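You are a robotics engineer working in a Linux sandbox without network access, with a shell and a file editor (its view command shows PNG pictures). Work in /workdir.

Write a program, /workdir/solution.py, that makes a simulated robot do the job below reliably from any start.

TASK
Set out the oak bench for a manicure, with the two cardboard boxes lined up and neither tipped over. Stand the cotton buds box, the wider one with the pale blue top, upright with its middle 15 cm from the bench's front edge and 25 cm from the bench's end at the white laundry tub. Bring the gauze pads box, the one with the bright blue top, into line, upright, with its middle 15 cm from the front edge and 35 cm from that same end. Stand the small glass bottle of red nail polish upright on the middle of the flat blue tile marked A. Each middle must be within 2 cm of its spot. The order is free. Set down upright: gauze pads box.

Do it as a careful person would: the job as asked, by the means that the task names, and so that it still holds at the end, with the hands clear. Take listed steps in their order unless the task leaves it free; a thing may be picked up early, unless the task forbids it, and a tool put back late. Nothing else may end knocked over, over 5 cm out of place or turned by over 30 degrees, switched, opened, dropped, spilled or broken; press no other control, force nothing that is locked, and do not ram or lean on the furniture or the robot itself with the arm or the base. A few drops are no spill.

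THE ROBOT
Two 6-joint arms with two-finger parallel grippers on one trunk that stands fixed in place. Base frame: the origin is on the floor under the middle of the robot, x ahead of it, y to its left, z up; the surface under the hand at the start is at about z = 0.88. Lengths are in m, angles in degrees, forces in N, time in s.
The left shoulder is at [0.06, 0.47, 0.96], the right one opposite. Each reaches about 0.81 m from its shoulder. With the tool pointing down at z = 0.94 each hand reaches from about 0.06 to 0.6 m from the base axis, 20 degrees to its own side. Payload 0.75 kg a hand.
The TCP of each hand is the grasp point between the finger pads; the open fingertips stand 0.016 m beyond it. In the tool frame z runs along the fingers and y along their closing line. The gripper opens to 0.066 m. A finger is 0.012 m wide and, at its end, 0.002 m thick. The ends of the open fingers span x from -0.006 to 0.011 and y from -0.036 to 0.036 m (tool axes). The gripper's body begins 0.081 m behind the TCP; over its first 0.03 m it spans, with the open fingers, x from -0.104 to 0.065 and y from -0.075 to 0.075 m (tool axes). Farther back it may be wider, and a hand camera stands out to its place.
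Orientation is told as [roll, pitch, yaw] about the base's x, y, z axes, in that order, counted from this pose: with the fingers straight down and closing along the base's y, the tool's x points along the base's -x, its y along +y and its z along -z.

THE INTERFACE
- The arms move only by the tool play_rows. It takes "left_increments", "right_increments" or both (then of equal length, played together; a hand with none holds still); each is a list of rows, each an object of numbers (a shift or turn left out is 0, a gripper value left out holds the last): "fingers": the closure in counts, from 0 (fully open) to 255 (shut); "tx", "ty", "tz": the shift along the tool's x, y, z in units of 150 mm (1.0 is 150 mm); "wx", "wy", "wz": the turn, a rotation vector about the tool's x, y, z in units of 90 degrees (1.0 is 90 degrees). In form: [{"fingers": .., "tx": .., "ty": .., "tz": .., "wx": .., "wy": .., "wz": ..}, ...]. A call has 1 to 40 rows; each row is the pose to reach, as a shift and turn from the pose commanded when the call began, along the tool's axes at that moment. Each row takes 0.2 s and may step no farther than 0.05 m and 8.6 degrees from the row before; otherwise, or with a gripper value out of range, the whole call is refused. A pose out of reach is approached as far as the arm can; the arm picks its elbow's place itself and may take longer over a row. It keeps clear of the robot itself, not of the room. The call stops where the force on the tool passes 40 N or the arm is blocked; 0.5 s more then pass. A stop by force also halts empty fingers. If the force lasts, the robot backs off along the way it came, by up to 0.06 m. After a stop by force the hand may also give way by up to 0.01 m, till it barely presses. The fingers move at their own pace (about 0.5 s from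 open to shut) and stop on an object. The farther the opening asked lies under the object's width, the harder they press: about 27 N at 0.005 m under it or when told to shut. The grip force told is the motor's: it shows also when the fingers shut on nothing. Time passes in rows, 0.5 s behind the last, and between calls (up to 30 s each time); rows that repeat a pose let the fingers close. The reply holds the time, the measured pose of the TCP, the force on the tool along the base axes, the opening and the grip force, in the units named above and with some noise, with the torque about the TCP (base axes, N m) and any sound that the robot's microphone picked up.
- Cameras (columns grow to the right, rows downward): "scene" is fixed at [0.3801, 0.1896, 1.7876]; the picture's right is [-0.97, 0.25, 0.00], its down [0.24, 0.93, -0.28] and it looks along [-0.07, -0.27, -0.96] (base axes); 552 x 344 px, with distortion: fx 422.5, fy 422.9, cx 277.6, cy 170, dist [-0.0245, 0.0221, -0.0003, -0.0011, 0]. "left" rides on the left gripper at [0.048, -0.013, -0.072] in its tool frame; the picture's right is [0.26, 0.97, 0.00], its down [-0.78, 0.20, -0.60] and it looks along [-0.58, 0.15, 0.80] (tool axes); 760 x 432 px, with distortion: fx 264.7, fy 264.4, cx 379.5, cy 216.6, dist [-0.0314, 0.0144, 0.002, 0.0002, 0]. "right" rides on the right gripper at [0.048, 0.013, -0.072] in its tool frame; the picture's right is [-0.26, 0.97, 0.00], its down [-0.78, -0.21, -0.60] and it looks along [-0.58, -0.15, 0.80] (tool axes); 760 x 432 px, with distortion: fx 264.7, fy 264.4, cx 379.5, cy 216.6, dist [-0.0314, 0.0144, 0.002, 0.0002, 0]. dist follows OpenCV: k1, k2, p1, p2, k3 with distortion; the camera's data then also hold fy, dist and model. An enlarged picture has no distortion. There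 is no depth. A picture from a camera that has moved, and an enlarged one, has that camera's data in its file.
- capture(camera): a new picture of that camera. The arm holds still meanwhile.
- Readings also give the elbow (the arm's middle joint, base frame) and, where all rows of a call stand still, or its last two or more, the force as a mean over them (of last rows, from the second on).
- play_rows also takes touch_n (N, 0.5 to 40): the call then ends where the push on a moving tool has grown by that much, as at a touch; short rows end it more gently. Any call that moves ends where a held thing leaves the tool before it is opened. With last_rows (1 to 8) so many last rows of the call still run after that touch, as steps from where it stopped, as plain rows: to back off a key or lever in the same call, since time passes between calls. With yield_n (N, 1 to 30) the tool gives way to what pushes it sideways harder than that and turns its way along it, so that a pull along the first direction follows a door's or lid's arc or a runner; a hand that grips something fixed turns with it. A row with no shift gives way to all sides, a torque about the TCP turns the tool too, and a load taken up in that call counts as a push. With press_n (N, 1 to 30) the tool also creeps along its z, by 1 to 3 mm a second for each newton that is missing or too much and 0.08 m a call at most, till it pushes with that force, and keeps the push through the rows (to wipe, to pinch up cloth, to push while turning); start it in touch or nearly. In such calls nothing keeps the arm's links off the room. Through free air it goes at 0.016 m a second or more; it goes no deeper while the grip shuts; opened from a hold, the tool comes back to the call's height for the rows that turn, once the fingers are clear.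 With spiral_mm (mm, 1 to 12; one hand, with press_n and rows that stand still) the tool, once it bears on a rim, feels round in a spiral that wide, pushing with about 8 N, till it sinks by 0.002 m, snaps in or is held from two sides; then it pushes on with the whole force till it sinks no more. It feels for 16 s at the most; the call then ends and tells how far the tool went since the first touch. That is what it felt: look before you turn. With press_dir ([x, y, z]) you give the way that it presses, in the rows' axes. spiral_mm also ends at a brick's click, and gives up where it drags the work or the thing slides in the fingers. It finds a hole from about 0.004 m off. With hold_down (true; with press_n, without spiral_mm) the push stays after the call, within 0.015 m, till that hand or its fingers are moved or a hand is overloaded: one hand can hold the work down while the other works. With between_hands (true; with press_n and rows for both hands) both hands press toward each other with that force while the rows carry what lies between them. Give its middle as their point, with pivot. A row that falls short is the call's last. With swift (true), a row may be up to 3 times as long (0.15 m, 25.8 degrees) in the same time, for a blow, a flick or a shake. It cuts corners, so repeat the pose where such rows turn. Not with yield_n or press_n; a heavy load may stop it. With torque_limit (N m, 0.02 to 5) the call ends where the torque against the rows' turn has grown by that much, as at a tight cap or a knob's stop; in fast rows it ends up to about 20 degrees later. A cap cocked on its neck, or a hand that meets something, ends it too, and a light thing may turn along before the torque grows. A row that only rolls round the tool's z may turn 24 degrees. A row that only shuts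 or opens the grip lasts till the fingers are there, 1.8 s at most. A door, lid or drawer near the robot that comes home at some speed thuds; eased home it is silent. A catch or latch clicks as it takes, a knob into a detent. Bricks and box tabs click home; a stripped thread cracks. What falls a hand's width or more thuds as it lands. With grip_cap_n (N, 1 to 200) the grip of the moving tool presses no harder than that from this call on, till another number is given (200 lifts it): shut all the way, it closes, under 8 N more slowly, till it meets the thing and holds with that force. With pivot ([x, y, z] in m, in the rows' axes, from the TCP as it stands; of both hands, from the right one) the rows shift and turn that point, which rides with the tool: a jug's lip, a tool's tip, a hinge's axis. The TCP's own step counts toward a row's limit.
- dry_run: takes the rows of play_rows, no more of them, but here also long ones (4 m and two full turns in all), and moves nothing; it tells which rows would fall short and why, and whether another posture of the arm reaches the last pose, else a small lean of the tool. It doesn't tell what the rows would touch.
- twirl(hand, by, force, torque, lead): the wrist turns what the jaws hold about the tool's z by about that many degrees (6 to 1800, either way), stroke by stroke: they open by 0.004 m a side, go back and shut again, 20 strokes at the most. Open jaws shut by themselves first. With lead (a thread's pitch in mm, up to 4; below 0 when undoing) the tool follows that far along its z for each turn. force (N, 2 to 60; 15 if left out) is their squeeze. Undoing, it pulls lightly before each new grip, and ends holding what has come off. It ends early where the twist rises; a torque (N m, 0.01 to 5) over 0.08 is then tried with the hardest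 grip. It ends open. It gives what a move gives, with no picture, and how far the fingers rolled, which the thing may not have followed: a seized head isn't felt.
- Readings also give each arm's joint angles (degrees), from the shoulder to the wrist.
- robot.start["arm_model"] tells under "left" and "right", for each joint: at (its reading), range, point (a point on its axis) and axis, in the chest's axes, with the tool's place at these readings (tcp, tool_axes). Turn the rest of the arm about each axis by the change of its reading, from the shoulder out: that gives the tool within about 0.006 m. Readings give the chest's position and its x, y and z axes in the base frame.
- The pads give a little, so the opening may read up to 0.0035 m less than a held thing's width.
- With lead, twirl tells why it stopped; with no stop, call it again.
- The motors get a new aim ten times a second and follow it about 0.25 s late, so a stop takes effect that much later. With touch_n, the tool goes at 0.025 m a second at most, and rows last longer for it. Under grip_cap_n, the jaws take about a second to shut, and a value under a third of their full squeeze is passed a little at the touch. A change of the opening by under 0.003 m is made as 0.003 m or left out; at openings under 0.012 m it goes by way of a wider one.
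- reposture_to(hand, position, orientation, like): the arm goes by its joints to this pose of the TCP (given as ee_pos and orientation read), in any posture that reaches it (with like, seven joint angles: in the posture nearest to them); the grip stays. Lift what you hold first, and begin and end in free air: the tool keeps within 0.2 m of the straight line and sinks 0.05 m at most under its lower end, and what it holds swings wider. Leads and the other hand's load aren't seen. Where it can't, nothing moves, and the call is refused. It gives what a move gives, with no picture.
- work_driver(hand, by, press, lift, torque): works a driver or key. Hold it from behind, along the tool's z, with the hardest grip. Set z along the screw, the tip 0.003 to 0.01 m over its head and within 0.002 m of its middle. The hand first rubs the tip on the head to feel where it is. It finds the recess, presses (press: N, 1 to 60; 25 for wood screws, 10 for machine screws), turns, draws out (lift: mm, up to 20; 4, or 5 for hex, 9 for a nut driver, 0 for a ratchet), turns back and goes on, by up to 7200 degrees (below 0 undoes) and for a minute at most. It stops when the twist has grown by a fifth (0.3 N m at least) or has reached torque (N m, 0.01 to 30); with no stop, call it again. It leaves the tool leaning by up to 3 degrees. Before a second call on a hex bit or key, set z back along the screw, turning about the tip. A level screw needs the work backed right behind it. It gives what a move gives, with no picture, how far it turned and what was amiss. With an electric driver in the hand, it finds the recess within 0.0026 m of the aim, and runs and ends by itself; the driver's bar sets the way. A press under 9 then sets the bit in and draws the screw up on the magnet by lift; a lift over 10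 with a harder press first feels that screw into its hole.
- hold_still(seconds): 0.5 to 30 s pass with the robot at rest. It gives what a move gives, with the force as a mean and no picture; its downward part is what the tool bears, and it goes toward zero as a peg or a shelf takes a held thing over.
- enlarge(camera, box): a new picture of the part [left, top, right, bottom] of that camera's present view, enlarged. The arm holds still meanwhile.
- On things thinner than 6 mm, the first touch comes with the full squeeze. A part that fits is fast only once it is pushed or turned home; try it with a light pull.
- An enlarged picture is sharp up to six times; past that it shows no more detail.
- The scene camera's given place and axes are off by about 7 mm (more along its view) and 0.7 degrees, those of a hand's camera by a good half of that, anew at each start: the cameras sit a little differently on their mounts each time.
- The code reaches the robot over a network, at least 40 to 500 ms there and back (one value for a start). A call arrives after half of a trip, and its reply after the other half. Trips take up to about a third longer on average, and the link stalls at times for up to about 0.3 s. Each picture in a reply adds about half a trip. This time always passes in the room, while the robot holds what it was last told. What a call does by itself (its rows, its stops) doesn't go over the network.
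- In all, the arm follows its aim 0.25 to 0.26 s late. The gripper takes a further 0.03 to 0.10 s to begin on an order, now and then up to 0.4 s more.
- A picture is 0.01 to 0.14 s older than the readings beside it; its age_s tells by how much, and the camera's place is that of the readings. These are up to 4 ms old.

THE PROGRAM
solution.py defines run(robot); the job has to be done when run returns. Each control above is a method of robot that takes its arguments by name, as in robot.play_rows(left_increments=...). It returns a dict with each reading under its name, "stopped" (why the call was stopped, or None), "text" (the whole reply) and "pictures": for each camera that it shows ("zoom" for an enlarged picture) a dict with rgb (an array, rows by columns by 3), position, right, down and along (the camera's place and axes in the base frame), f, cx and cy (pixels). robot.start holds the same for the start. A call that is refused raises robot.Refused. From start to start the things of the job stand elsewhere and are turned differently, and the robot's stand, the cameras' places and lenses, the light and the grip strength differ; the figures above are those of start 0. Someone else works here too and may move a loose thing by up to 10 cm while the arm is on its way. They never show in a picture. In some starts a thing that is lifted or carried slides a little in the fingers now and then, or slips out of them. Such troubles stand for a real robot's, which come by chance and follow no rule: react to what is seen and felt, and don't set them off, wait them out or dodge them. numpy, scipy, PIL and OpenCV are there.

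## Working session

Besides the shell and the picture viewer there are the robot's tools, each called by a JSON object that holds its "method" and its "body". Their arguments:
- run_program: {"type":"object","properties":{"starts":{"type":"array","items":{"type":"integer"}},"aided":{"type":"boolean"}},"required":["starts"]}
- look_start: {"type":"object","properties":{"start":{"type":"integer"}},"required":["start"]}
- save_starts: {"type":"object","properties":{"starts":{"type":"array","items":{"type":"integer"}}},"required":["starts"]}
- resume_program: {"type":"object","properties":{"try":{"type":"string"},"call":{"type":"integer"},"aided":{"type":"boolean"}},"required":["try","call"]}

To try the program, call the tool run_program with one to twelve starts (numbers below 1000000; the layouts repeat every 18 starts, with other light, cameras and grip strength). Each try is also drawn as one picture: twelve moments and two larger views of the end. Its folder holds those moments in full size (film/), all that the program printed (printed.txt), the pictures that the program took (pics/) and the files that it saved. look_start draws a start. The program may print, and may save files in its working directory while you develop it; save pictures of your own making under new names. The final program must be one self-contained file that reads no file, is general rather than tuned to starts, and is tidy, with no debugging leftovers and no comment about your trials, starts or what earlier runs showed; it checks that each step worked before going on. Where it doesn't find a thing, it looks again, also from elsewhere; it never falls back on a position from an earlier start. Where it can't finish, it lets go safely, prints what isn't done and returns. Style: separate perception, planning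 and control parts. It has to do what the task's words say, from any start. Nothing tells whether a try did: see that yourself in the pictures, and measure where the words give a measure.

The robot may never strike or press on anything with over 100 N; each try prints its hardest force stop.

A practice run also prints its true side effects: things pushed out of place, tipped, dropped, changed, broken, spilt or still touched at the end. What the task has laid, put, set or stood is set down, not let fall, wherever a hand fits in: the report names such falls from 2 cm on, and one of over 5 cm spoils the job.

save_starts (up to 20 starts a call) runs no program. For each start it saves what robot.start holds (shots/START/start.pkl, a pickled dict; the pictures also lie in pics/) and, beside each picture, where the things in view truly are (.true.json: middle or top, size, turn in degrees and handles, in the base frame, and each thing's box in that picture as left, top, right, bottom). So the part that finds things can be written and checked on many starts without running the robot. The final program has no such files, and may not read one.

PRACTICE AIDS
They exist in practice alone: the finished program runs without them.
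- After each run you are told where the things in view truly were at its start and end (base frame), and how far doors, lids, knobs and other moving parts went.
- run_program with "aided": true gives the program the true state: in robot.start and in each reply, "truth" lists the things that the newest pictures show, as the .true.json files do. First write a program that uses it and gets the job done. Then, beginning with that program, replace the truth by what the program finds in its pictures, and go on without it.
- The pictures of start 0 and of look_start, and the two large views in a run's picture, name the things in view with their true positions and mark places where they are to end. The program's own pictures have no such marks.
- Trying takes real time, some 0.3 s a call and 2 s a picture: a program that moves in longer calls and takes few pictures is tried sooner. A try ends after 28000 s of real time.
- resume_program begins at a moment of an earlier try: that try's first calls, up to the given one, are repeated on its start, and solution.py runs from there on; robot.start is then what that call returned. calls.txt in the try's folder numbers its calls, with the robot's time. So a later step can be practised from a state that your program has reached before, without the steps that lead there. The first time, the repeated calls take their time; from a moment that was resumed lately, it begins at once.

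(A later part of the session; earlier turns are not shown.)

```bash
cd /workdir && ls && wc -l src/*.py && cat src/60_job.py
```

```text
dev
pics
runs
shots
solution.py
src
start0
  204 src/00_head.py
  390 src/10_picture.py
  283 src/20_survey.py
   53 src/30_linkage.py
  271 src/40_plan.py
  146 src/50_arm.py
  274 src/60_job.py
 1621 total


# ---------------------------------------------------------------------------------------------
# Control: looking, and the steps of the job
# ---------------------------------------------------------------------------------------------

PARKED = {"left": Frame(np.array([0.30, 0.50, 1.12]), TOOL_DOWN),
          "right": Frame(np.array([0.28, -0.42, 1.12]), TOOL_DOWN)}
LOOKOUTS = [(hand, Frame(np.array(place), yawed(heading * DEGREE) @ TOOL_DOWN)) for hand, place, heading in (
    ("right", (0.33, -0.25, 1.12), -70), ("right", (0.30, -0.15, 1.12), 0), ("right", (0.36, -0.20, 1.12), 60),
    ("left", (0.30, 0.15, 1.12), 0), ("left", (0.36, 0.32, 1.12), -70))]
ALL_PARTS = {*THINGS, *BENCH_EDGES}
NEEDS = {BOTTLE: {BOTTLE, TILE}, COTTON: {COTTON, *BENCH_EDGES}, GAUZE: {GAUZE, *BENCH_EDGES}}
CLOSE_ENOUGH = 0.012
MOST_SLIDE = 0.007
HOVER = 0.008
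MOST_MOVES = 24
MOST_DETOURS = 4


@dataclass(frozen=True, eq=False)
class Load:
    """A thing in a hand, with the tool's frame in the thing's own frame as taken and as last seen."""
    thing: Thing
    hand: str
    taken: Frame
    grip: Frame


class Job:
    """Sets out the things one at a time, looking before and after each step."""

    def __init__(self, robot):
        self.rig = Rig(robot)
        self.arms = {hand: Arm(self.rig, hand) for hand in HANDS}
        self.scene = Picture(robot.start["pictures"]["scene"])
        self.survey = Survey(self.scene)
        self.load = None
        self.failures = []
        self.detours = dict.fromkeys(ORDER, 0)

    # Looking

    def _mount(self, hand, data):
        picture, tool = Picture(data), self.arms[hand].tool
        return locate_hand_camera(picture, tool) or tool.inverse() @ picture.given

    def _take_in(self, camera, data):
        load, hulls = self.load, []
        if load:
            hull = load.grip.to_own(corners(load.thing, 0.005))
            if camera == "scene":
                hulls = [self.survey.true_tool(load.hand, self.arms[load.hand].tool).to_base(hull)]
            elif camera == load.hand:
                hulls = [hull]
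        if camera == "scene":
            view = scene_view(self.survey, data, self.rig.reply, hulls)
        else:
            view = hand_view(self.survey, camera, data, self.rig.reply, hulls)
        return self.survey.take_in(view, load and load.thing)

    def look(self, camera):
        return self._take_in(camera, self.rig.picture(camera))

    def look_closely(self, places):
        """Looks at an enlarged part of the scene camera's view that holds the given places."""
        scene = self.scene
        points = (np.array([place[:2] for place in places])[:, None] + lattice(*[[-0.09, 0.09]] * 2)).reshape(-1, 2)
        pixels = scene.project(scene.given, np.column_stack([points, np.full(len(points), BENCH_Z + 0.04)]))
        box = np.clip([pixels.min(axis=0), pixels.max(axis=0)], 0, [scene.width, scene.height]).astype(int)
        if (box[1] - box[0]).min() < 20:
            return set()
        return self._take_in("scene", self.rig.picture("scene", box.ravel().tolist()))

    def park(self):
        for hand, arm in self.arms.items():
            if apart(arm.tool, PARKED[hand])[0] > 0.03:
                arm.travel(PARKED[hand])

    def survey_bench(self):
        """With the hands clear, finds all things anew. Whatever does not show is forgotten."""
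        self.park()
        seen = self.look("scene") | self.survey.known.difference(THINGS)
        if not seen >= set(THINGS):
            seen |= self.look_closely([*self.survey.layout().values(), (0.35, -0.2), (0.58, 0.25)])
        for thing in set(THINGS) - seen:
            self.survey.forget(thing)
        for hand, tool in LOOKOUTS:
            if seen >= ALL_PARTS:
                break
            self.arms[hand].travel(tool)
            seen |= self.look(hand)
            self.arms[hand].travel(PARKED[hand])

    def planner(self):
        linkages = {hand: arm.linkage for hand, arm in self.arms.items()}
        return Planner(linkages, self.survey.layout(), self.survey.pose(BENCH), self.survey.clutter, self.failures)

    # Moving one thing

    def _refreshed(self, move):
        """The move with its start brought up to date, provided that the thing has stayed there."""
        pose, thing = self.survey.pose(move.thing), move.thing
        if pose is None:
            raise Setback(f"the {thing.name} is no longer where it was")
        twist = wrap(pose[2] - move.start[2], SYMMETRY[thing.shape])
        if np.linalg.norm(pose[:2] - move.start[:2]) > 0.02 or abs(twist) > 12 * DEGREE:
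            raise Setback(f"the {thing.name} is no longer where it was")
        return replace(move, start=np.array([*pose[:2], move.start[2] + twist]))

    def _grip_reading(self, move, back):
        tool = placed(move.thing, move.start, self.survey.layout()) @ move.grip
        return self.survey.reading_for(move.hand, backed_off(tool, back))

    def _sighted(self, move):
        """The move brought up to date with a look from its hand."""
        if not any(move.thing in self.look(move.hand) for _ in range(2)):
            raise Setback(f"the {move.thing.name} does not show in front of the hand")
        return self._refreshed(move)

    def close_in(self, move):
        """Brings the open fingers round a thing by sight. Returns the move with its true start."""
        arm = self.arms[move.hand]
        arm.travel(self._grip_reading(move, STAND_OFF))
        move = self._sighted(move)
        for _ in range(4):
            aim = self._grip_reading(move, 0.055)
            arm.go(aim, stride=0.015)
            move = self._sighted(move)
            if apart(aim, self._grip_reading(move, 0.055))[0] < 0.005:
                break
        else:
            raise Setback(f"the {move.thing.name} does not stay in its place")
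        arm.go(self._grip_reading(move, 0.0), stride=0.015)
        self.look(move.hand)
        move = self._refreshed(move)
        arm.settle(self._grip_reading(move, 0.0), (0.004, 0.002, 0.004))
        return move

    def grasp(self, move):
        arm, thing = self.arms[move.hand], move.thing
        arm.set_fingers(SHUT)
        grip = placed(thing, move.start, self.survey.layout()).inverse() @ self.survey.true_tool(move.hand, arm.tool)
        grip = replace(grip, origin=grip.origin * [1, 0, 1])
        self.load = Load(thing, move.hand, grip, grip)
        self.survey.forget(thing)
        self._feel_load()

    def _feel_load(self):
        load = self.load
        width = 2 * BOTTLE_CAP[0][0] if load.thing is BOTTLE else load.thing.size[1]
        if abs(self.arms[load.hand].opening - width + 0.002) > 0.006:
            self.load = None
            raise Setback(f"the {load.thing.name} is not between the fingers")

    def _see_load(self):
        """Looks how the load sits in the fingers, and past it. Tells whether it sits as it was taken."""
        self._feel_load()
        load, mount = self.load, self.survey.mounts[self.load.hand]
        data = self.rig.picture(load.hand)
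        picture = Picture(data)
        if load.thing is BOTTLE:
            picture = picture.without(mount, both_fingers(self.arms[load.hand].opening), 3)
        grip = grip_in_view(picture, mount, load.thing, load.taken)
        self.load = replace(load, grip=grip or load.grip)
        self._take_in(load.hand, data)
        return grip is not None and apart(grip, load.taken)[0] < MOST_SLIDE

    def _load_frame(self):
        load = self.load
        return self.survey.true_tool(load.hand, self.arms[load.hand].tool) @ load.grip.inverse()

    def _holding(self, frame):
        """The reading at which the load stands at `frame`."""
        return self.survey.reading_for(self.load.hand, frame @ self.load.grip)

    def carry(self, move):
        """Lifts the load a little and takes it over its destination. Returns the move with its true end.

        At each stop on the way it looks at the load and at what lies ahead.
        """
        arm, here = self.arms[move.hand], move.start
        leg = self.planner().carry_way(move, here)[:1]
        for _ in range(14):
            arm.go(*map(self._holding, leg), stride=0.015)
            arm.settle(self._holding(leg[-1]), (0.004, 0.004, 0.004), free=False)
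            here = pose_of(leg[-1])
            if not self._see_load():
                raise Setback(f"the {move.thing.name} no longer shows where the fingers took it")
            if np.linalg.norm(here[:2] - move.end[:2]) > 0.045:
                self.look("scene")
            planner = self.planner()
            move = planner.redirected(move)
            if np.linalg.norm(here[:2] - move.end[:2]) < 0.008:
                return move
            leg = next_leg(move.thing, planner.carry_way(move, here))
        raise Setback(f"the place for the {move.thing.name} keeps changing")

    def set_down(self, pose):
        """Lowers the load at a pose close by until it is borne, and lets go."""
        load, arm = self.load, self.arms[self.load.hand]
        now, rest = self._load_frame(), placed(load.thing, pose, self.survey.layout())
        if apart(now, rest)[0] > HOVER:
            hover = rest.nudged(UP * HOVER)
            raised = now.nudged(UP * max(0.0, hover.origin[2] - now.origin[2]))
            arm.go(self._holding(raised), self._holding(hover), stride=0.008, free=False)
            self._see_load()
            if self._load_frame().origin[2] > rest.origin[2] + 0.003:
                arm.settle(self._holding(hover), (0.004, 0.003, 0.004), free=False)
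        for depth in (0.003, 0.006):
            arm.go(self._holding(rest.nudged(-UP * depth)), stride=0.004, free=False)
            self._feel_load()
            if self._load_frame().origin[2] < rest.origin[2] + 0.002:
                break
        self.survey.expect(load.thing, pose)
        self.load = None
        arm.set_fingers(OPEN)

    def clear_hands(self):
        """Sets down whatever is still held, opens the fingers and draws them back from the bench."""
        if self.load:
            with contextlib.suppress(Setback):
                self.set_down(self.planner().resting_place(self.load.thing, self._load_frame()))
            self.load = None
        for arm in self.arms.values():
            if arm.opening < FULL_OPENING - 0.003:
                arm.set_fingers(OPEN)
            if arm.tool.origin[2] < BENCH_Z + 0.12:
                arm.go(backed_off(arm.tool, STAND_OFF), stride=0.015)

    # The whole job

    def undone(self, tolerance):
        layout, bench = self.survey.layout(), self.survey.pose(BENCH)
        return [thing for thing in ORDER if not is_set_out(thing, layout, bench, tolerance)]

    def next_move(self):
        ready = [thing for thing in self.undone(CLOSE_ENOUGH)
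                 if self.survey.known >= NEEDS[thing] and self.detours[thing] < MOST_DETOURS]
        return self.planner().next_move(ready)

    def make(self, move):
        try:
            move = self.close_in(move)
            self.grasp(move)
            move = self.carry(move)
            self.set_down(move.end)
        except Setback:
            self.failures.append(move)
            raise
        self.detours[move.thing] += not move.to_goal

    def do(self):
        pictures = self.rig.robot.start["pictures"]
        for hand in HANDS:
            self.survey.mounts[hand] = self._mount(hand, pictures[hand])
        for camera in ("scene", *HANDS):
            self._take_in(camera, pictures[camera])
        for moves_left in range(MOST_MOVES, -1, -1):
            try:
                self.clear_hands()
                self.survey_bench()
                move = self.next_move() if moves_left else None
                if move is None:
                    break
                self.make(move)
            except Setback as setback:
                print(f"Setback: {setback}.")
        for thing in self.undone(TOLERANCE):
            print(f"Not done: the {thing.name} is not on its spot.")


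def run(robot):
    Job(robot).do()
```

```bash
cd /workdir && cat src/00_head.py src/50_arm.py
```

```text
"""Sets out the oak bench for a manicure.

Perception fits the outlines of the things and of the bench's edges to the pictures, and keeps
one estimate of where they stand and of how far the cameras and hands are from their readings.
Planning picks an order, a grip and a low way across the bench for each thing.
Control moves the arms, guides each grasp by the hand's camera and checks every step.
"""
import contextlib
import copy
import itertools
from dataclasses import dataclass, replace

import cv2
import numpy as np
from scipy import sparse
from scipy.linalg import block_diag
from scipy.optimize import least_squares
from scipy.sparse.csgraph import dijkstra
from scipy.spatial import KDTree
from scipy.spatial.transform import Rotation

# ---------------------------------------------------------------------------------------------
# The job, its things and the robot's hands (metres, radians, base frame)
# ---------------------------------------------------------------------------------------------

HANDS = ("left", "right")
BENCH_Z = 0.88
BENCH_THICKNESS = 0.03
UP = np.array([0.0, 0.0, 1.0])
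DEGREE = np.radians(1.0)


@dataclass(frozen=True)
class Thing:
    """A thing of the job. Its own frame lies at the middle of its foot, x along its length."""
    name: str
    shape: str
    size: tuple
    colour: str


COTTON = Thing("cotton buds box", "box", (0.100, 0.040, 0.080), "pale")
GAUZE = Thing("gauze pads box", "box", (0.085, 0.040, 0.085), "bright")
BOTTLE = Thing("nail polish bottle", "bottle", (0.030, 0.030, 0.073), "red")
TILE = Thing("tile", "tile", (0.052, 0.052, 0.014), "bright")
THINGS = (COTTON, GAUZE, BOTTLE, TILE)

# The least turn after which a shape looks the same again.
SYMMETRY = {"box": np.pi, "tile": np.pi / 2, "bottle": 1e-6}

# Where the boxes belong: distance from the bench's front edge and from its end at the tub.
SPOTS = {COTTON: (0.15, 0.25), GAUZE: (0.15, 0.35)}
TOLERANCE = 0.02

# The bottle's profile as (radius, height) rings.
BOTTLE_BODY = ((0.0140, 0.0005), (0.0150, 0.0030), (0.0150, 0.0260), (0.0135, 0.0292), (0.0100, 0.0318))
BOTTLE_SHOULDER = (0.0150, 0.0300)
BOTTLE_CAP = ((0.0095, 0.0400), (0.0092, 0.0728))

FULL_OPENING = 0.066
FINGERTIP_Z = 0.016
# Corners of the finger on the tool's +y side, with y counted from half the opening.
FINGER = np.array([[0.0172, 0.0222, -0.030], [0.0080, 0.0023, 0.016], [0.0080, 0.0003, 0.016],
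                   [-0.0020, 0.0003, 0.016], [-0.0202, 0.0052, -0.036], [-0.0020, 0.0023, 0.016],
                   [-0.0180, 0.0222, -0.030], [0.0230, 0.0052, -0.036],
                   [0.0240, 0.0070, -0.055], [0.0240, 0.0240, -0.055],
                   [0.0200, 0.0070, -0.075], [0.0200, 0.0240, -0.075],
                   [-0.0200, 0.0070, -0.075], [-0.0200, 0.0240, -0.075]])
# Blocks of the hand behind the fingers, as (least corner, greatest corner) in the tool frame.
HAND_BLOCKS = np.array([[[-0.020, -0.075, -0.103], [0.020, 0.075, -0.075]],
                        [[0.020, -0.022, -0.105], [0.065, 0.022, -0.068]],
                        [[-0.104, -0.024, -0.145], [-0.040, 0.024, -0.088]],
                        [[-0.035, -0.032, -0.230], [0.035, 0.032, -0.100]]])
WRIST_Z = -0.2


# ---------------------------------------------------------------------------------------------
# Geometry
# ---------------------------------------------------------------------------------------------

TOOL_DOWN = np.diag([-1.0, 1.0, -1.0])


def unit(v):
    return v / np.maximum(np.linalg.norm(v, axis=-1, keepdims=True), 1e-12)


def wrap(angle, period=2 * np.pi):
    return (angle + period / 2) % period - period / 2


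def turn(rotvec):
    return cv2.Rodrigues(np.asarray(rotvec, float))[0]


def rotvec_of(axes):
    return Rotation.from_matrix(axes).as_rotvec()


def yawed(angle):
    return turn([0.0, 0.0, angle])


def pitched(angle):
    return turn([0.0, angle, 0.0])


@dataclass(frozen=True, eq=False)
class Frame:
    """A place and three axes (the columns of a rotation matrix)."""
    origin: np.ndarray
    axes: np.ndarray

    def to_base(self, points):
        return points @ self.axes.T + self.origin

    def to_own(self, points):
        return (points - self.origin) @ self.axes

    def inverse(self):
        return Frame(-self.origin @ self.axes, self.axes.T)

    def __matmul__(self, other):
        return Frame(self.to_base(other.origin), self.axes @ other.axes)

    def nudged(self, shift, rotvec=(0.0, 0.0, 0.0)):
        """This frame shifted and turned about its origin, both along the base's axes."""
        return Frame(self.origin + shift, turn(rotvec) @ self.axes)


def apart(a, b):
    """The distance and the angle between two frames."""
    return np.linalg.norm(a.origin - b.origin), np.linalg.norm(rotvec_of(b.axes @ a.axes.T))


def between(a, b, share):
    return a.nudged(share * (b.origin - a.origin), share * rotvec_of(b.axes @ a.axes.T))


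def standing(pose, foot=BENCH_Z):
    """The frame of something that stands upright at pose = (x, y, yaw)."""
    return Frame(np.array([pose[0], pose[1], foot]), yawed(pose[2]))


def pose_of(frame):
    return np.array([*frame.origin[:2], np.arctan2(frame.axes[1, 0], frame.axes[0, 0])])


def foot_height(thing, place, tile):
    """The bottle stands on the tile where it is over it; all else stands on the bench."""
    on_tile = thing is BOTTLE and tile is not None and np.linalg.norm(place[:2] - tile[:2]) < 0.028
    return BENCH_Z + TILE.size[2] * on_tile


def placed(thing, pose, layout):
    """The frame of a thing that stands at `pose` among the things of a layout."""
    return standing(pose, foot_height(thing, pose, layout.get(TILE)))


def lattice(*axes):
    return np.stack(np.meshgrid(*axes, indexing="ij"), axis=-1).reshape(-1, len(axes))


def span(half, step):
    return np.arange(-round(half / step), round(half / step) + 1) * step


def read_tool(reply, hand):
    axes = Rotation.from_euler("xyz", reply[hand + "_orientation"], degrees=True).as_matrix()
    return Frame(np.array(reply[hand + "_ee_pos"], float), axes @ TOOL_DOWN)


def rings(profile, count=24):
    angles = np.linspace(0, 2 * np.pi, count, endpoint=False)
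    return np.array([[r * np.cos(a), r * np.sin(a), z] for r, z in profile for a in angles])


def corners(thing, margin=0.0):
    """Points in the thing's own frame whose convex hull is its shape, grown by a margin."""
    length, width, height = thing.size
    signs = np.array([[1, 1, 1], [-1, 1, 1], [-1, -1, 1], [1, -1, 1]])
    if thing.shape == "bottle":
        points = rings(BOTTLE_BODY + BOTTLE_CAP)
    elif thing.shape == "box":
        points = np.vstack([signs * [length / 2, width / 2, z] for z in (0.0, height)])
    else:
        rounded = [[length / 2 - a, width / 2 - b, z]
                   for a, b in ((0.0, 0.004), (0.004, 0.0), (0.0012, 0.0012))
                   for z in (0.002, height - 0.002)]
        rounded += [[length / 2 - 0.002, width / 2 - 0.002, z] for z in (0.0, height)]
        points = np.vstack([signs * point for point in rounded])
    return points + (points - UP * height / 2) * 2 * margin / np.array(thing.size)


def finger_corners(side, opening):
    return (FINGER + [0.0, opening / 2, 0.0]) * [1, side, 1]


def both_fingers(opening):
    return [finger_corners(side, opening) for side in (-1, 1)]


def block_corners(block):
    return np.array(list(itertools.product(*block.T)))


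# ---------------------------------------------------------------------------------------------
# Control: the arms
# ---------------------------------------------------------------------------------------------

TRAVEL_Z = 1.045
SHUT, OPEN = 255, 0
GRIP_FORCE = 10.0


class Setback(Exception):
    """A step did not go as planned."""


class Rig:
    """The robot, and its latest readings."""

    def __init__(self, robot):
        self.robot, self.reply = robot, robot.start

    def act(self, control, **arguments):
        try:
            self.reply = getattr(self.robot, control)(**arguments)
        except self.robot.Refused as refusal:
            raise Setback(f"a move was refused ({refusal})") from refusal
        return self.reply

    def picture(self, camera, box=None):
        if box is None:
            return self.robot.capture(camera=camera)["pictures"][camera]
        return self.robot.enlarge(camera=camera, box=box)["pictures"]["zoom"]


def paced(stations, stride):
    """Frames along a line of stations, at most `stride` apart, and closer at its start and end."""
    spans = [max(np.array(apart(a, b)) / [stride, 6 * DEGREE]) + 1e-9 for a, b in zip(stations, stations[1:])]
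    marks = np.concatenate([[0.0], np.cumsum(spans)])
    steps = np.array([0.35, 0.7] + [1.0] * max(0, int(np.ceil(marks[-1] - 1.9))) + [0.6, 0.25])
    frames = []
    for mark in np.cumsum(steps) / steps.sum() * marks[-1]:
        k = min(np.searchsorted(marks, mark), len(spans)) - 1
        frames.append(between(stations[k], stations[k + 1], (mark - marks[k]) / spans[k]))
    return frames


class Arm:
    """Brings a hand to given readings.

    Each soft joint comes to rest off its command by a lag that depends on the way it last
    turned. The commands make up for these lags, which are measured anew after each free move.
    """

    def __init__(self, rig, hand):
        start = rig.robot.start
        chest = Frame(np.array(start["chest position"]), np.array(start["chest axes"]).T)
        self.rig, self.hand = rig, hand
        self.linkage = Linkage(start["arm_model"][hand], chest)
        self.rising_lags = np.radians([-0.1, 0.2, -0.1, -0.15, -0.3, -0.15])
        self.falling_lags = np.radians([0.15, 1.9, 0.85, 0.1, 0.35, 0.25])
        self.rising = np.ones(6, bool)
        self.command = None

    @property
    def tool(self):
        return read_tool(self.rig.reply, self.hand)

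    @property
    def opening(self):
        return self.rig.reply[self.hand + "_grip_width"]

    def _lag_scales(self, tool):
        """The shoulder's lag in lifting grows with the arm's overhang."""
        overhang = np.linalg.norm((tool.to_base(UP * WRIST_Z) - self.linkage.shoulder)[:2])
        return np.where(self.rising, 1.0, [1.0, overhang / 0.4, 1.0, 1.0, 1.0, 1.0])

    def _anchor(self):
        """Makes the commanded pose known, by commanding the pose that the hand is in."""
        reply, here = self.rig.reply, self.tool
        self.rig.act("reposture_to", hand=self.hand, position=reply[self.hand + "_ee_pos"],
                     orientation=reply[self.hand + "_orientation"], like=reply[self.hand + "_joint angles"])
        self.command = here

    def _commands_for(self, tools):
        """The commands that lead through `tools`, and how far each joint then has last run."""
        reached, command = self.linkage.angles(self.tool), self.linkage.angles(self.command)
        commands, runs = [self.command], np.zeros(6)
        for tool in tools:
            change = self.linkage.angles(tool) - reached
            goes_on = (change > 0) == self.rising
            turning = np.abs(change) > np.where(goes_on, 0.04, 0.12) * DEGREE
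            runs = np.where(turning, runs * goes_on + np.abs(change), runs)
            self.rising = np.where(turning, change > 0, self.rising)
            reached = reached + change * turning
            lags = np.where(self.rising, self.rising_lags, self.falling_lags) * self._lag_scales(tool)
            command = np.where(turning, reached - lags, command)
            last, target = commands[-1], self.linkage.tool(command)
            count = int(max(np.array(apart(last, target)) / [0.048, 8.3 * DEGREE])) + 1
            commands += [between(last, target, (k + 1) / count) for k in range(count)]
        return commands[1:], runs

    def _play(self, commands, fingers=None, **options):
        rows = []
        for command in commands:
            step = self.command.inverse() @ command
            values = np.concatenate([step.origin / 0.15, rotvec_of(step.axes) / (np.pi / 2)])
            rows.append(dict(zip(("tx", "ty", "tz", "wx", "wy", "wz"), values.tolist())))
            if fingers is not None:
                rows[-1]["fingers"] = fingers
        reply = self.rig.act("play_rows", **{self.hand + "_increments": rows}, **options)
        self.command = commands[-1]
        if reply["stopped"] or any("out of reach" in name for name in reply):
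            self.command = None
            raise Setback(f"the {self.hand} arm stopped short ({reply['stopped'] or 'out of reach'})")

    def follow(self, tools, free=True):
        """Passes through readings, one a row. The move is free unless it ends against something."""
        if self.command is None:
            self._anchor()
        commands, runs = self._commands_for(tools)
        commands.append(commands[-1])
        for first in range(0, len(commands), 40):
            self._play(commands[first:first + 40])
        if free:
            lags = (self.linkage.angles(self.tool) - self.linkage.angles(self.command)) / self._lag_scales(self.tool)
            weights = 0.7 * (runs > 0.5 * DEGREE)
            for known, side in ((self.rising_lags, self.rising), (self.falling_lags, ~self.rising)):
                known += weights * side * np.clip(lags - known, -DEGREE, DEGREE)

    def go(self, *stations, stride=0.03, free=True):
        self.follow(paced([self.tool, *stations], stride), free)

    def settle(self, tool, tolerances, free=True):
        """Corrects what is left between the reading and a pose close by, given tolerances along its axes."""
        for _ in range(2):
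            if (np.abs(tool.to_own(self.tool.origin)) > tolerances).any() or apart(self.tool, tool)[1] > 1.5 * DEGREE:
                self.follow([tool], free)

    def travel(self, tool):
        """Goes to a pose by a way well over the things on the bench."""
        self.go(*[station.nudged(UP * max(0.0, TRAVEL_Z - station.origin[2])) for station in (self.tool, tool)], tool)

    def set_fingers(self, closure):
        if self.command is None:
            self._anchor()
        self._play([self.command] * 2, closure, grip_cap_n=GRIP_FORCE)
```

```bash
cd /workdir && cat src/40_plan.py
```

```text
# ---------------------------------------------------------------------------------------------
# Planning: goals, grips and ways across the bench
# ---------------------------------------------------------------------------------------------

CARRY_HEIGHT = 0.02
OVER_TILE = TILE.size[2] + 0.011
STAND_OFF = 0.09
LEAST_GAP = 0.003
RELAY_COST = 5.0
ORDER = (BOTTLE, COTTON, GAUZE)


@dataclass(frozen=True, eq=False)
class Move:
    """One pick and place. The grip is the tool's frame in the thing's own frame."""
    thing: Thing
    hand: str
    grip: Frame
    start: np.ndarray
    end: np.ndarray
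    cost: float
    to_goal: bool = True


def filled(low, high, spacing):
    return lattice(*[np.linspace(a, b, int(np.ceil((b - a) / spacing)) + 1) for a, b in zip(low, high)])


def hand_points(opening):
    """Points all over the hand, in the tool frame."""
    points = [np.unique((finger[:, None] + finger).reshape(-1, 3) / 2, axis=0) for finger in both_fingers(opening)]
    return np.vstack(points + [filled(*block, 0.025) for block in HAND_BLOCKS])


def thing_points(thing):
    """Points all round a thing's sides, in its own frame."""
    half = np.array(thing.size) * [0.5, 0.5, 0.0]
    points = filled(-half, half + UP * thing.size[2], 0.022)
    return points[np.isclose(np.abs(points[:, :2]), half[:2]).any(axis=1)]


def gap_to(points, thing, frame):
    """The least distance of points (along the last axis but one) from the block that holds a thing."""
    half = np.array(thing.size) / 2
    beyond = np.abs(frame.to_own(points) - UP * half[2]) - half
    return (np.linalg.norm(np.maximum(beyond, 0), axis=-1) + np.minimum(beyond.max(axis=-1), 0)).min(axis=-1)


def backed_off(tool, distance):
    """A tool drawn back along its fingers, and a little upward."""
    return tool.nudged(distance * (0.15 * UP - tool.axes[:, 2]))


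def grips_for(thing):
    """(cost, grip) pairs: the fingers close across the thing's y and lean along its x."""
    if thing.shape == "bottle":
        holds = [(lean, 0.0, 0.062 - 0.0002 * lean) for lean in range(15, 61, 5)]
    else:
        holds = [(lean, offset, thing.size[2] - 0.022) for lean in range(0, 51, 7) for offset in span(0.033, 0.011)]
    return [(excess(lean, 45) + excess(abs(offset), 0.014),
             Frame(np.array([offset, 0.0, height]), pitched(-lean * DEGREE) @ TOOL_DOWN))
            for lean, offset, height in holds]


def goal_of(thing, layout, bench):
    """Where a thing belongs: the bottle on the tile, a box lengthwise along the front edge."""
    if thing is BOTTLE:
        return layout[TILE].copy()
    return np.array([*standing(bench).to_base(np.array([*SPOTS[thing], 0.0]))[:2], bench[2] + np.pi / 2])


def is_set_out(thing, layout, bench, tolerance):
    if thing not in layout or thing is BOTTLE and TILE not in layout:
        return False
    error = layout[thing] - goal_of(thing, layout, bench)
    return np.linalg.norm(error[:2]) < tolerance and abs(wrap(error[2], SYMMETRY[thing.shape])) < 10 * DEGREE


class Planner:
    """Plans for one layout of the things."""

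    OPEN_HAND = hand_points(FULL_OPENING)

    def __init__(self, linkages, layout, bench, clutter, failures):
        self.linkages, self.layout, self.bench, self.failures = linkages, layout, bench, failures
        self.frames = {thing: placed(thing, pose, layout) for thing, pose in layout.items()}
        self.free_room = cv2.distanceTransform((~clutter).astype(np.uint8), cv2.DIST_L2, 3) * CELL

    def _gap(self, points, ignored):
        gaps = [gap_to(points, thing, frame) for thing, frame in self.frames.items() if thing not in ignored]
        return np.min(gaps + [np.ones(points.shape[:-2])], axis=0)

    def _room_for(self, thing, pose):
        """How much room a thing would have at a pose."""
        ignored = (thing, TILE) if thing is BOTTLE else (thing,)
        return self._gap(placed(thing, pose, self.layout).to_base(thing_points(thing)), ignored)

    def destination(self, thing):
        """The goal; for a box, shifted a little away from its neighbour's so that the two never rub."""
        goal = goal_of(thing, self.layout, self.bench)
        if thing is BOTTLE:
            return goal
        away = unit(goal - goal_of(GAUZE if thing is COTTON else COTTON, self.layout, self.bench))
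        choices = [goal + shift * away for shift in (0.003, 0.005, 0.007, 0.009)]
        return next((pose for pose in choices if self._room_for(thing, pose) > 0.012), choices[-1])

    def stance_cost(self, thing, hand, grip, pose, lenient=False):
        """The cost of reaching in to hold a thing that stands at a pose."""
        frame = placed(thing, pose, self.layout)
        tool = frame @ grip
        strain = max(self.linkages[hand].strain(station, lenient)
                     for station in (tool, tool.nudged(UP * CARRY_HEIGHT), backed_off(tool, STAND_OFF)))
        if np.isinf(strain):
            return np.inf
        points = np.vstack([backed_off(tool, back).to_base(self.OPEN_HAND) for back in (0.0, 0.03, 0.06)])
        points = points[points[:, 2] < BENCH_Z + 0.11]
        gap = min(self._gap(points, (thing,)), gap_to(points, thing, frame), points[:, 2].min() - BENCH_Z - 0.012)
        return strain + excess(0.012 - gap, 0.004) if gap > (0.0 if lenient else LEAST_GAP) else np.inf

    def _yaws(self, thing, hand, pose):
        """The yaws that describe a thing at a pose equally well, and so the sides to come from."""
        if thing.shape == "box":
            return [wrap(pose[2]), wrap(pose[2] + np.pi)]
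        x, y = pose[:2] - self.linkages[hand].shoulder[:2]
        return np.arctan2(y, x) + span(45 * DEGREE, 15 * DEGREE)

    def _stances(self, thing, pose, grips):
        """For each hand and grip that works at a pose: its (cost, pose) from the best side."""
        stances = {}
        for hand, (_, grip) in itertools.product(HANDS, grips):
            poses = [np.array([*pose[:2], yaw]) for yaw in self._yaws(thing, hand, pose)]
            costs = [self.stance_cost(thing, hand, grip, choice) for choice in poses]
            if np.isfinite(min(costs)):
                stances[hand, grip] = (min(costs), poses[np.argmin(costs)])
        return stances

    def _fresh_grips(self, thing):
        """The thing's grips, with those made dearer that have already failed where it now stands."""
        failed = [move.grip for move in self.failures
                  if move.thing is thing and np.linalg.norm(move.start[:2] - self.layout[thing][:2]) < 0.015]
        return [(cost + sum(apart(grip, other)[1] < 9 * DEGREE for other in failed), grip)
                for cost, grip in grips_for(thing)]

    @staticmethod
    def _cheapest(thing, grips, picks, places):
        moves = [Move(thing, hand, grip, picks[hand, grip][1], places[hand, grip][1],
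                      cost + picks[hand, grip][0] + places[hand, grip][0])
                 for hand, (cost, grip) in itertools.product(HANDS, grips)
                 if (hand, grip) in picks and (hand, grip) in places]
        return min(moves, key=lambda move: move.cost, default=None)

    def _spare_spots(self, thing):
        """Poses on bare bench, clear of the other things, about where both hands reach."""
        places = lattice(self.bench[0] + np.arange(0.10, 0.30, 0.045), span(0.12, 0.04))
        cells = np.round((places - GRID[0, 0]) / CELL).astype(int)
        poses = [np.array([*place, self.bench[2] + np.pi / 2]) for place, cell in zip(places, cells)
                 if self.free_room[tuple(cell)] > thing.size[0] / 2]
        return [pose for pose in poses
                if self._gap(standing(pose).to_base(thing_points(thing)), (thing,)) > 0.025]

    def next_move(self, undone):
        """The move to make next: to a goal if that is easy, else by way of a spare spot. None if stuck."""
        options, moves = {}, []
        for thing in undone:
            grips, goal = self._fresh_grips(thing), self.destination(thing)
            picks, places = self._stances(thing, self.layout[thing], grips), {}
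            if self._room_for(thing, goal) > LEAST_GAP:
                places = self._stances(thing, goal, grips)
            options[thing] = (grips, picks, places)
            direct = self._cheapest(thing, grips, picks, places)
            if direct and direct.cost < RELAY_COST:
                return direct
            moves += [direct] if direct else []
            moves += self._relays(thing, grips, picks, places) if places else []
            if moves and min(move.cost for move in moves) < 2 * RELAY_COST:
                break
        if not moves:
            moves = [move for thing, (grips, picks, _) in options.items() for move in self._relays(thing, grips, picks)]
        return min(moves, key=lambda move: move.cost, default=None)

    def _relays(self, thing, grips, picks, places=None):
        """Moves to spare spots, each with the cost of going on from there to `places`, if given."""
        moves = []
        for spot in self._spare_spots(thing):
            if np.linalg.norm(spot[:2] - self.layout[thing][:2]) < 0.03:
                continue
            stances = self._stances(thing, spot, grips)
            legs = [self._cheapest(thing, grips, picks, stances)]
            legs += [self._cheapest(thing, grips, stances, places)] if places else []
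            if all(legs):
                length = sum(np.linalg.norm(leg.end[:2] - leg.start[:2]) for leg in legs)
                moves.append(replace(legs[0], cost=sum(leg.cost for leg in legs) + 3 * length + 2, to_goal=False))
        return moves

    def redirected(self, move):
        """A move under way, with its end brought up to date or, if that has become unfit, replaced."""
        thing = move.thing
        ends = [(move.end, False)]
        if move.to_goal:
            ends = [(self.destination(thing), True)] if thing is not BOTTLE or TILE in self.layout else []
        spares = sorted(self._spare_spots(thing), key=lambda spot: np.linalg.norm(spot[:2] - move.end[:2]))
        for end, to_goal in ends + [(spot, False) for spot in [move.start, *spares]]:
            yaw = move.end[2] + wrap(end[2] - move.end[2], SYMMETRY[thing.shape])
            for pose in [np.array([*end[:2], choice]) for choice in (yaw, *self._yaws(thing, move.hand, end))]:
                if (abs(wrap(pose[2] - move.end[2])) < np.pi / 2 and self._room_for(thing, pose) > LEAST_GAP
                        and np.isfinite(self.stance_cost(thing, move.hand, move.grip, pose, lenient=True))):
                    return replace(move, end=pose, to_goal=to_goal)
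        return replace(move, end=move.start, to_goal=False)

    def resting_place(self, thing, frame):
        """Where to put down a thing held at `frame` without more ado: right there, but not on the tile's edge."""
        pose = pose_of(frame)
        if thing is BOTTLE and TILE in self.layout and frame.origin[2] > BENCH_Z + TILE.size[2] / 2:
            if gap_to(standing(pose).origin[None], TILE, self.frames[TILE]) < BOTTLE.size[0] / 2 + LEAST_GAP:
                pose[:2] = self.layout[TILE][:2]
        return pose

    def carry_way(self, move, start):
        """The frames that the held thing passes, just over the bench and round all that stands on it."""
        thing, end = move.thing, move.end
        level = BENCH_Z + (OVER_TILE if thing is BOTTLE else CARRY_HEIGHT)

        def yaw_at(places):
            gone, left = (np.linalg.norm(places - pose[:2], axis=-1) for pose in (start, end))
            return start[2] + wrap(end[2] - start[2]) * gone / np.maximum(gone + left, 1e-9)

        def carried(points, places):
            spun = (points[:, 0] + 1j * points[:, 1]) * np.exp(1j * yaw_at(places))[:, None]
            flat = np.stack([spun.real, spun.imag], axis=-1) + places[:, None]
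            return np.dstack([flat, np.broadcast_to(level + points[:, 2], spun.shape)])

        low, high = np.minimum(start, end)[:2] - 0.14, np.maximum(start, end)[:2] + 0.14
        within = ((GRID > low) & (GRID < high)).all(axis=2)
        places = GRID[within]
        points = np.vstack([thing_points(thing), move.grip.to_base(hand_points(thing.size[1]))])
        gaps = self._gap(carried(points[points[:, 2] < 0.09], places), (thing, TILE) if thing is BOTTLE else (thing,))
        wrists = carried(move.grip.to_base(UP * WRIST_Z)[None], places)[:, 0]
        stretch = np.linalg.norm(wrists - self.linkages[move.hand].shoulder, axis=1)
        tolls = (1 + excess(0.035 - gaps, 0.01) + excess(0.008 - gaps, 0.0005) + excess(stretch - 0.56, 0.005)
                 + excess(0.04 - self.free_room[within], 0.02) + excess(self.bench[0] + 0.09 - places[:, 0], 0.01))
        way = cheapest_way(places, tolls, start[:2], end[:2])
        return [standing([*place, yaw], level) for place, yaw in zip(way, yaw_at(way))]


def cheapest_way(places, tolls, start, end):
    """A smooth line from start to end over grid places, each of which has a toll for each metre."""
    tree = KDTree(places)
    a, b = tree.query_pairs(2.3 * CELL, output_type="ndarray").T
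    weights = np.linalg.norm(places[a] - places[b], axis=1) * (tolls[a] + tolls[b])
    first, last = tree.query([start, end])[1]
    graph = sparse.coo_matrix((weights, (a, b)), shape=(len(places),) * 2)
    _, toward_end = dijkstra(graph, directed=False, indices=last, return_predecessors=True)
    way = [start]
    while first != last and (first := toward_end[first]) != last:
        way.append(places[first])
    way = np.array(way + [end])
    for _ in range(2):
        way[1:-1] = (way[:-2] + 2 * way[1:-1] + way[2:]) / 4
    return way


def next_leg(thing, way):
    """A way up to its next stop. Stops lie close where a bottle that had slid down would push the tile."""
    stops = (0.0, 0.024, 0.040, 0.056, 0.15, 0.27) if thing is BOTTLE else (0.0, 0.05, 0.16, 0.27)
    steps = [apart(a, b)[0] for a, b in zip(way, way[1:])]
    left = np.append(np.cumsum(steps[::-1])[::-1], 0.0)
    stop = max((stop for stop in stops if stop < left[0] - 0.007), default=0.0)
    last = np.argmax(left <= stop)
    return [*way[1:last], between(way[last - 1], way[last], (left[last - 1] - stop) / steps[last - 1])]
```

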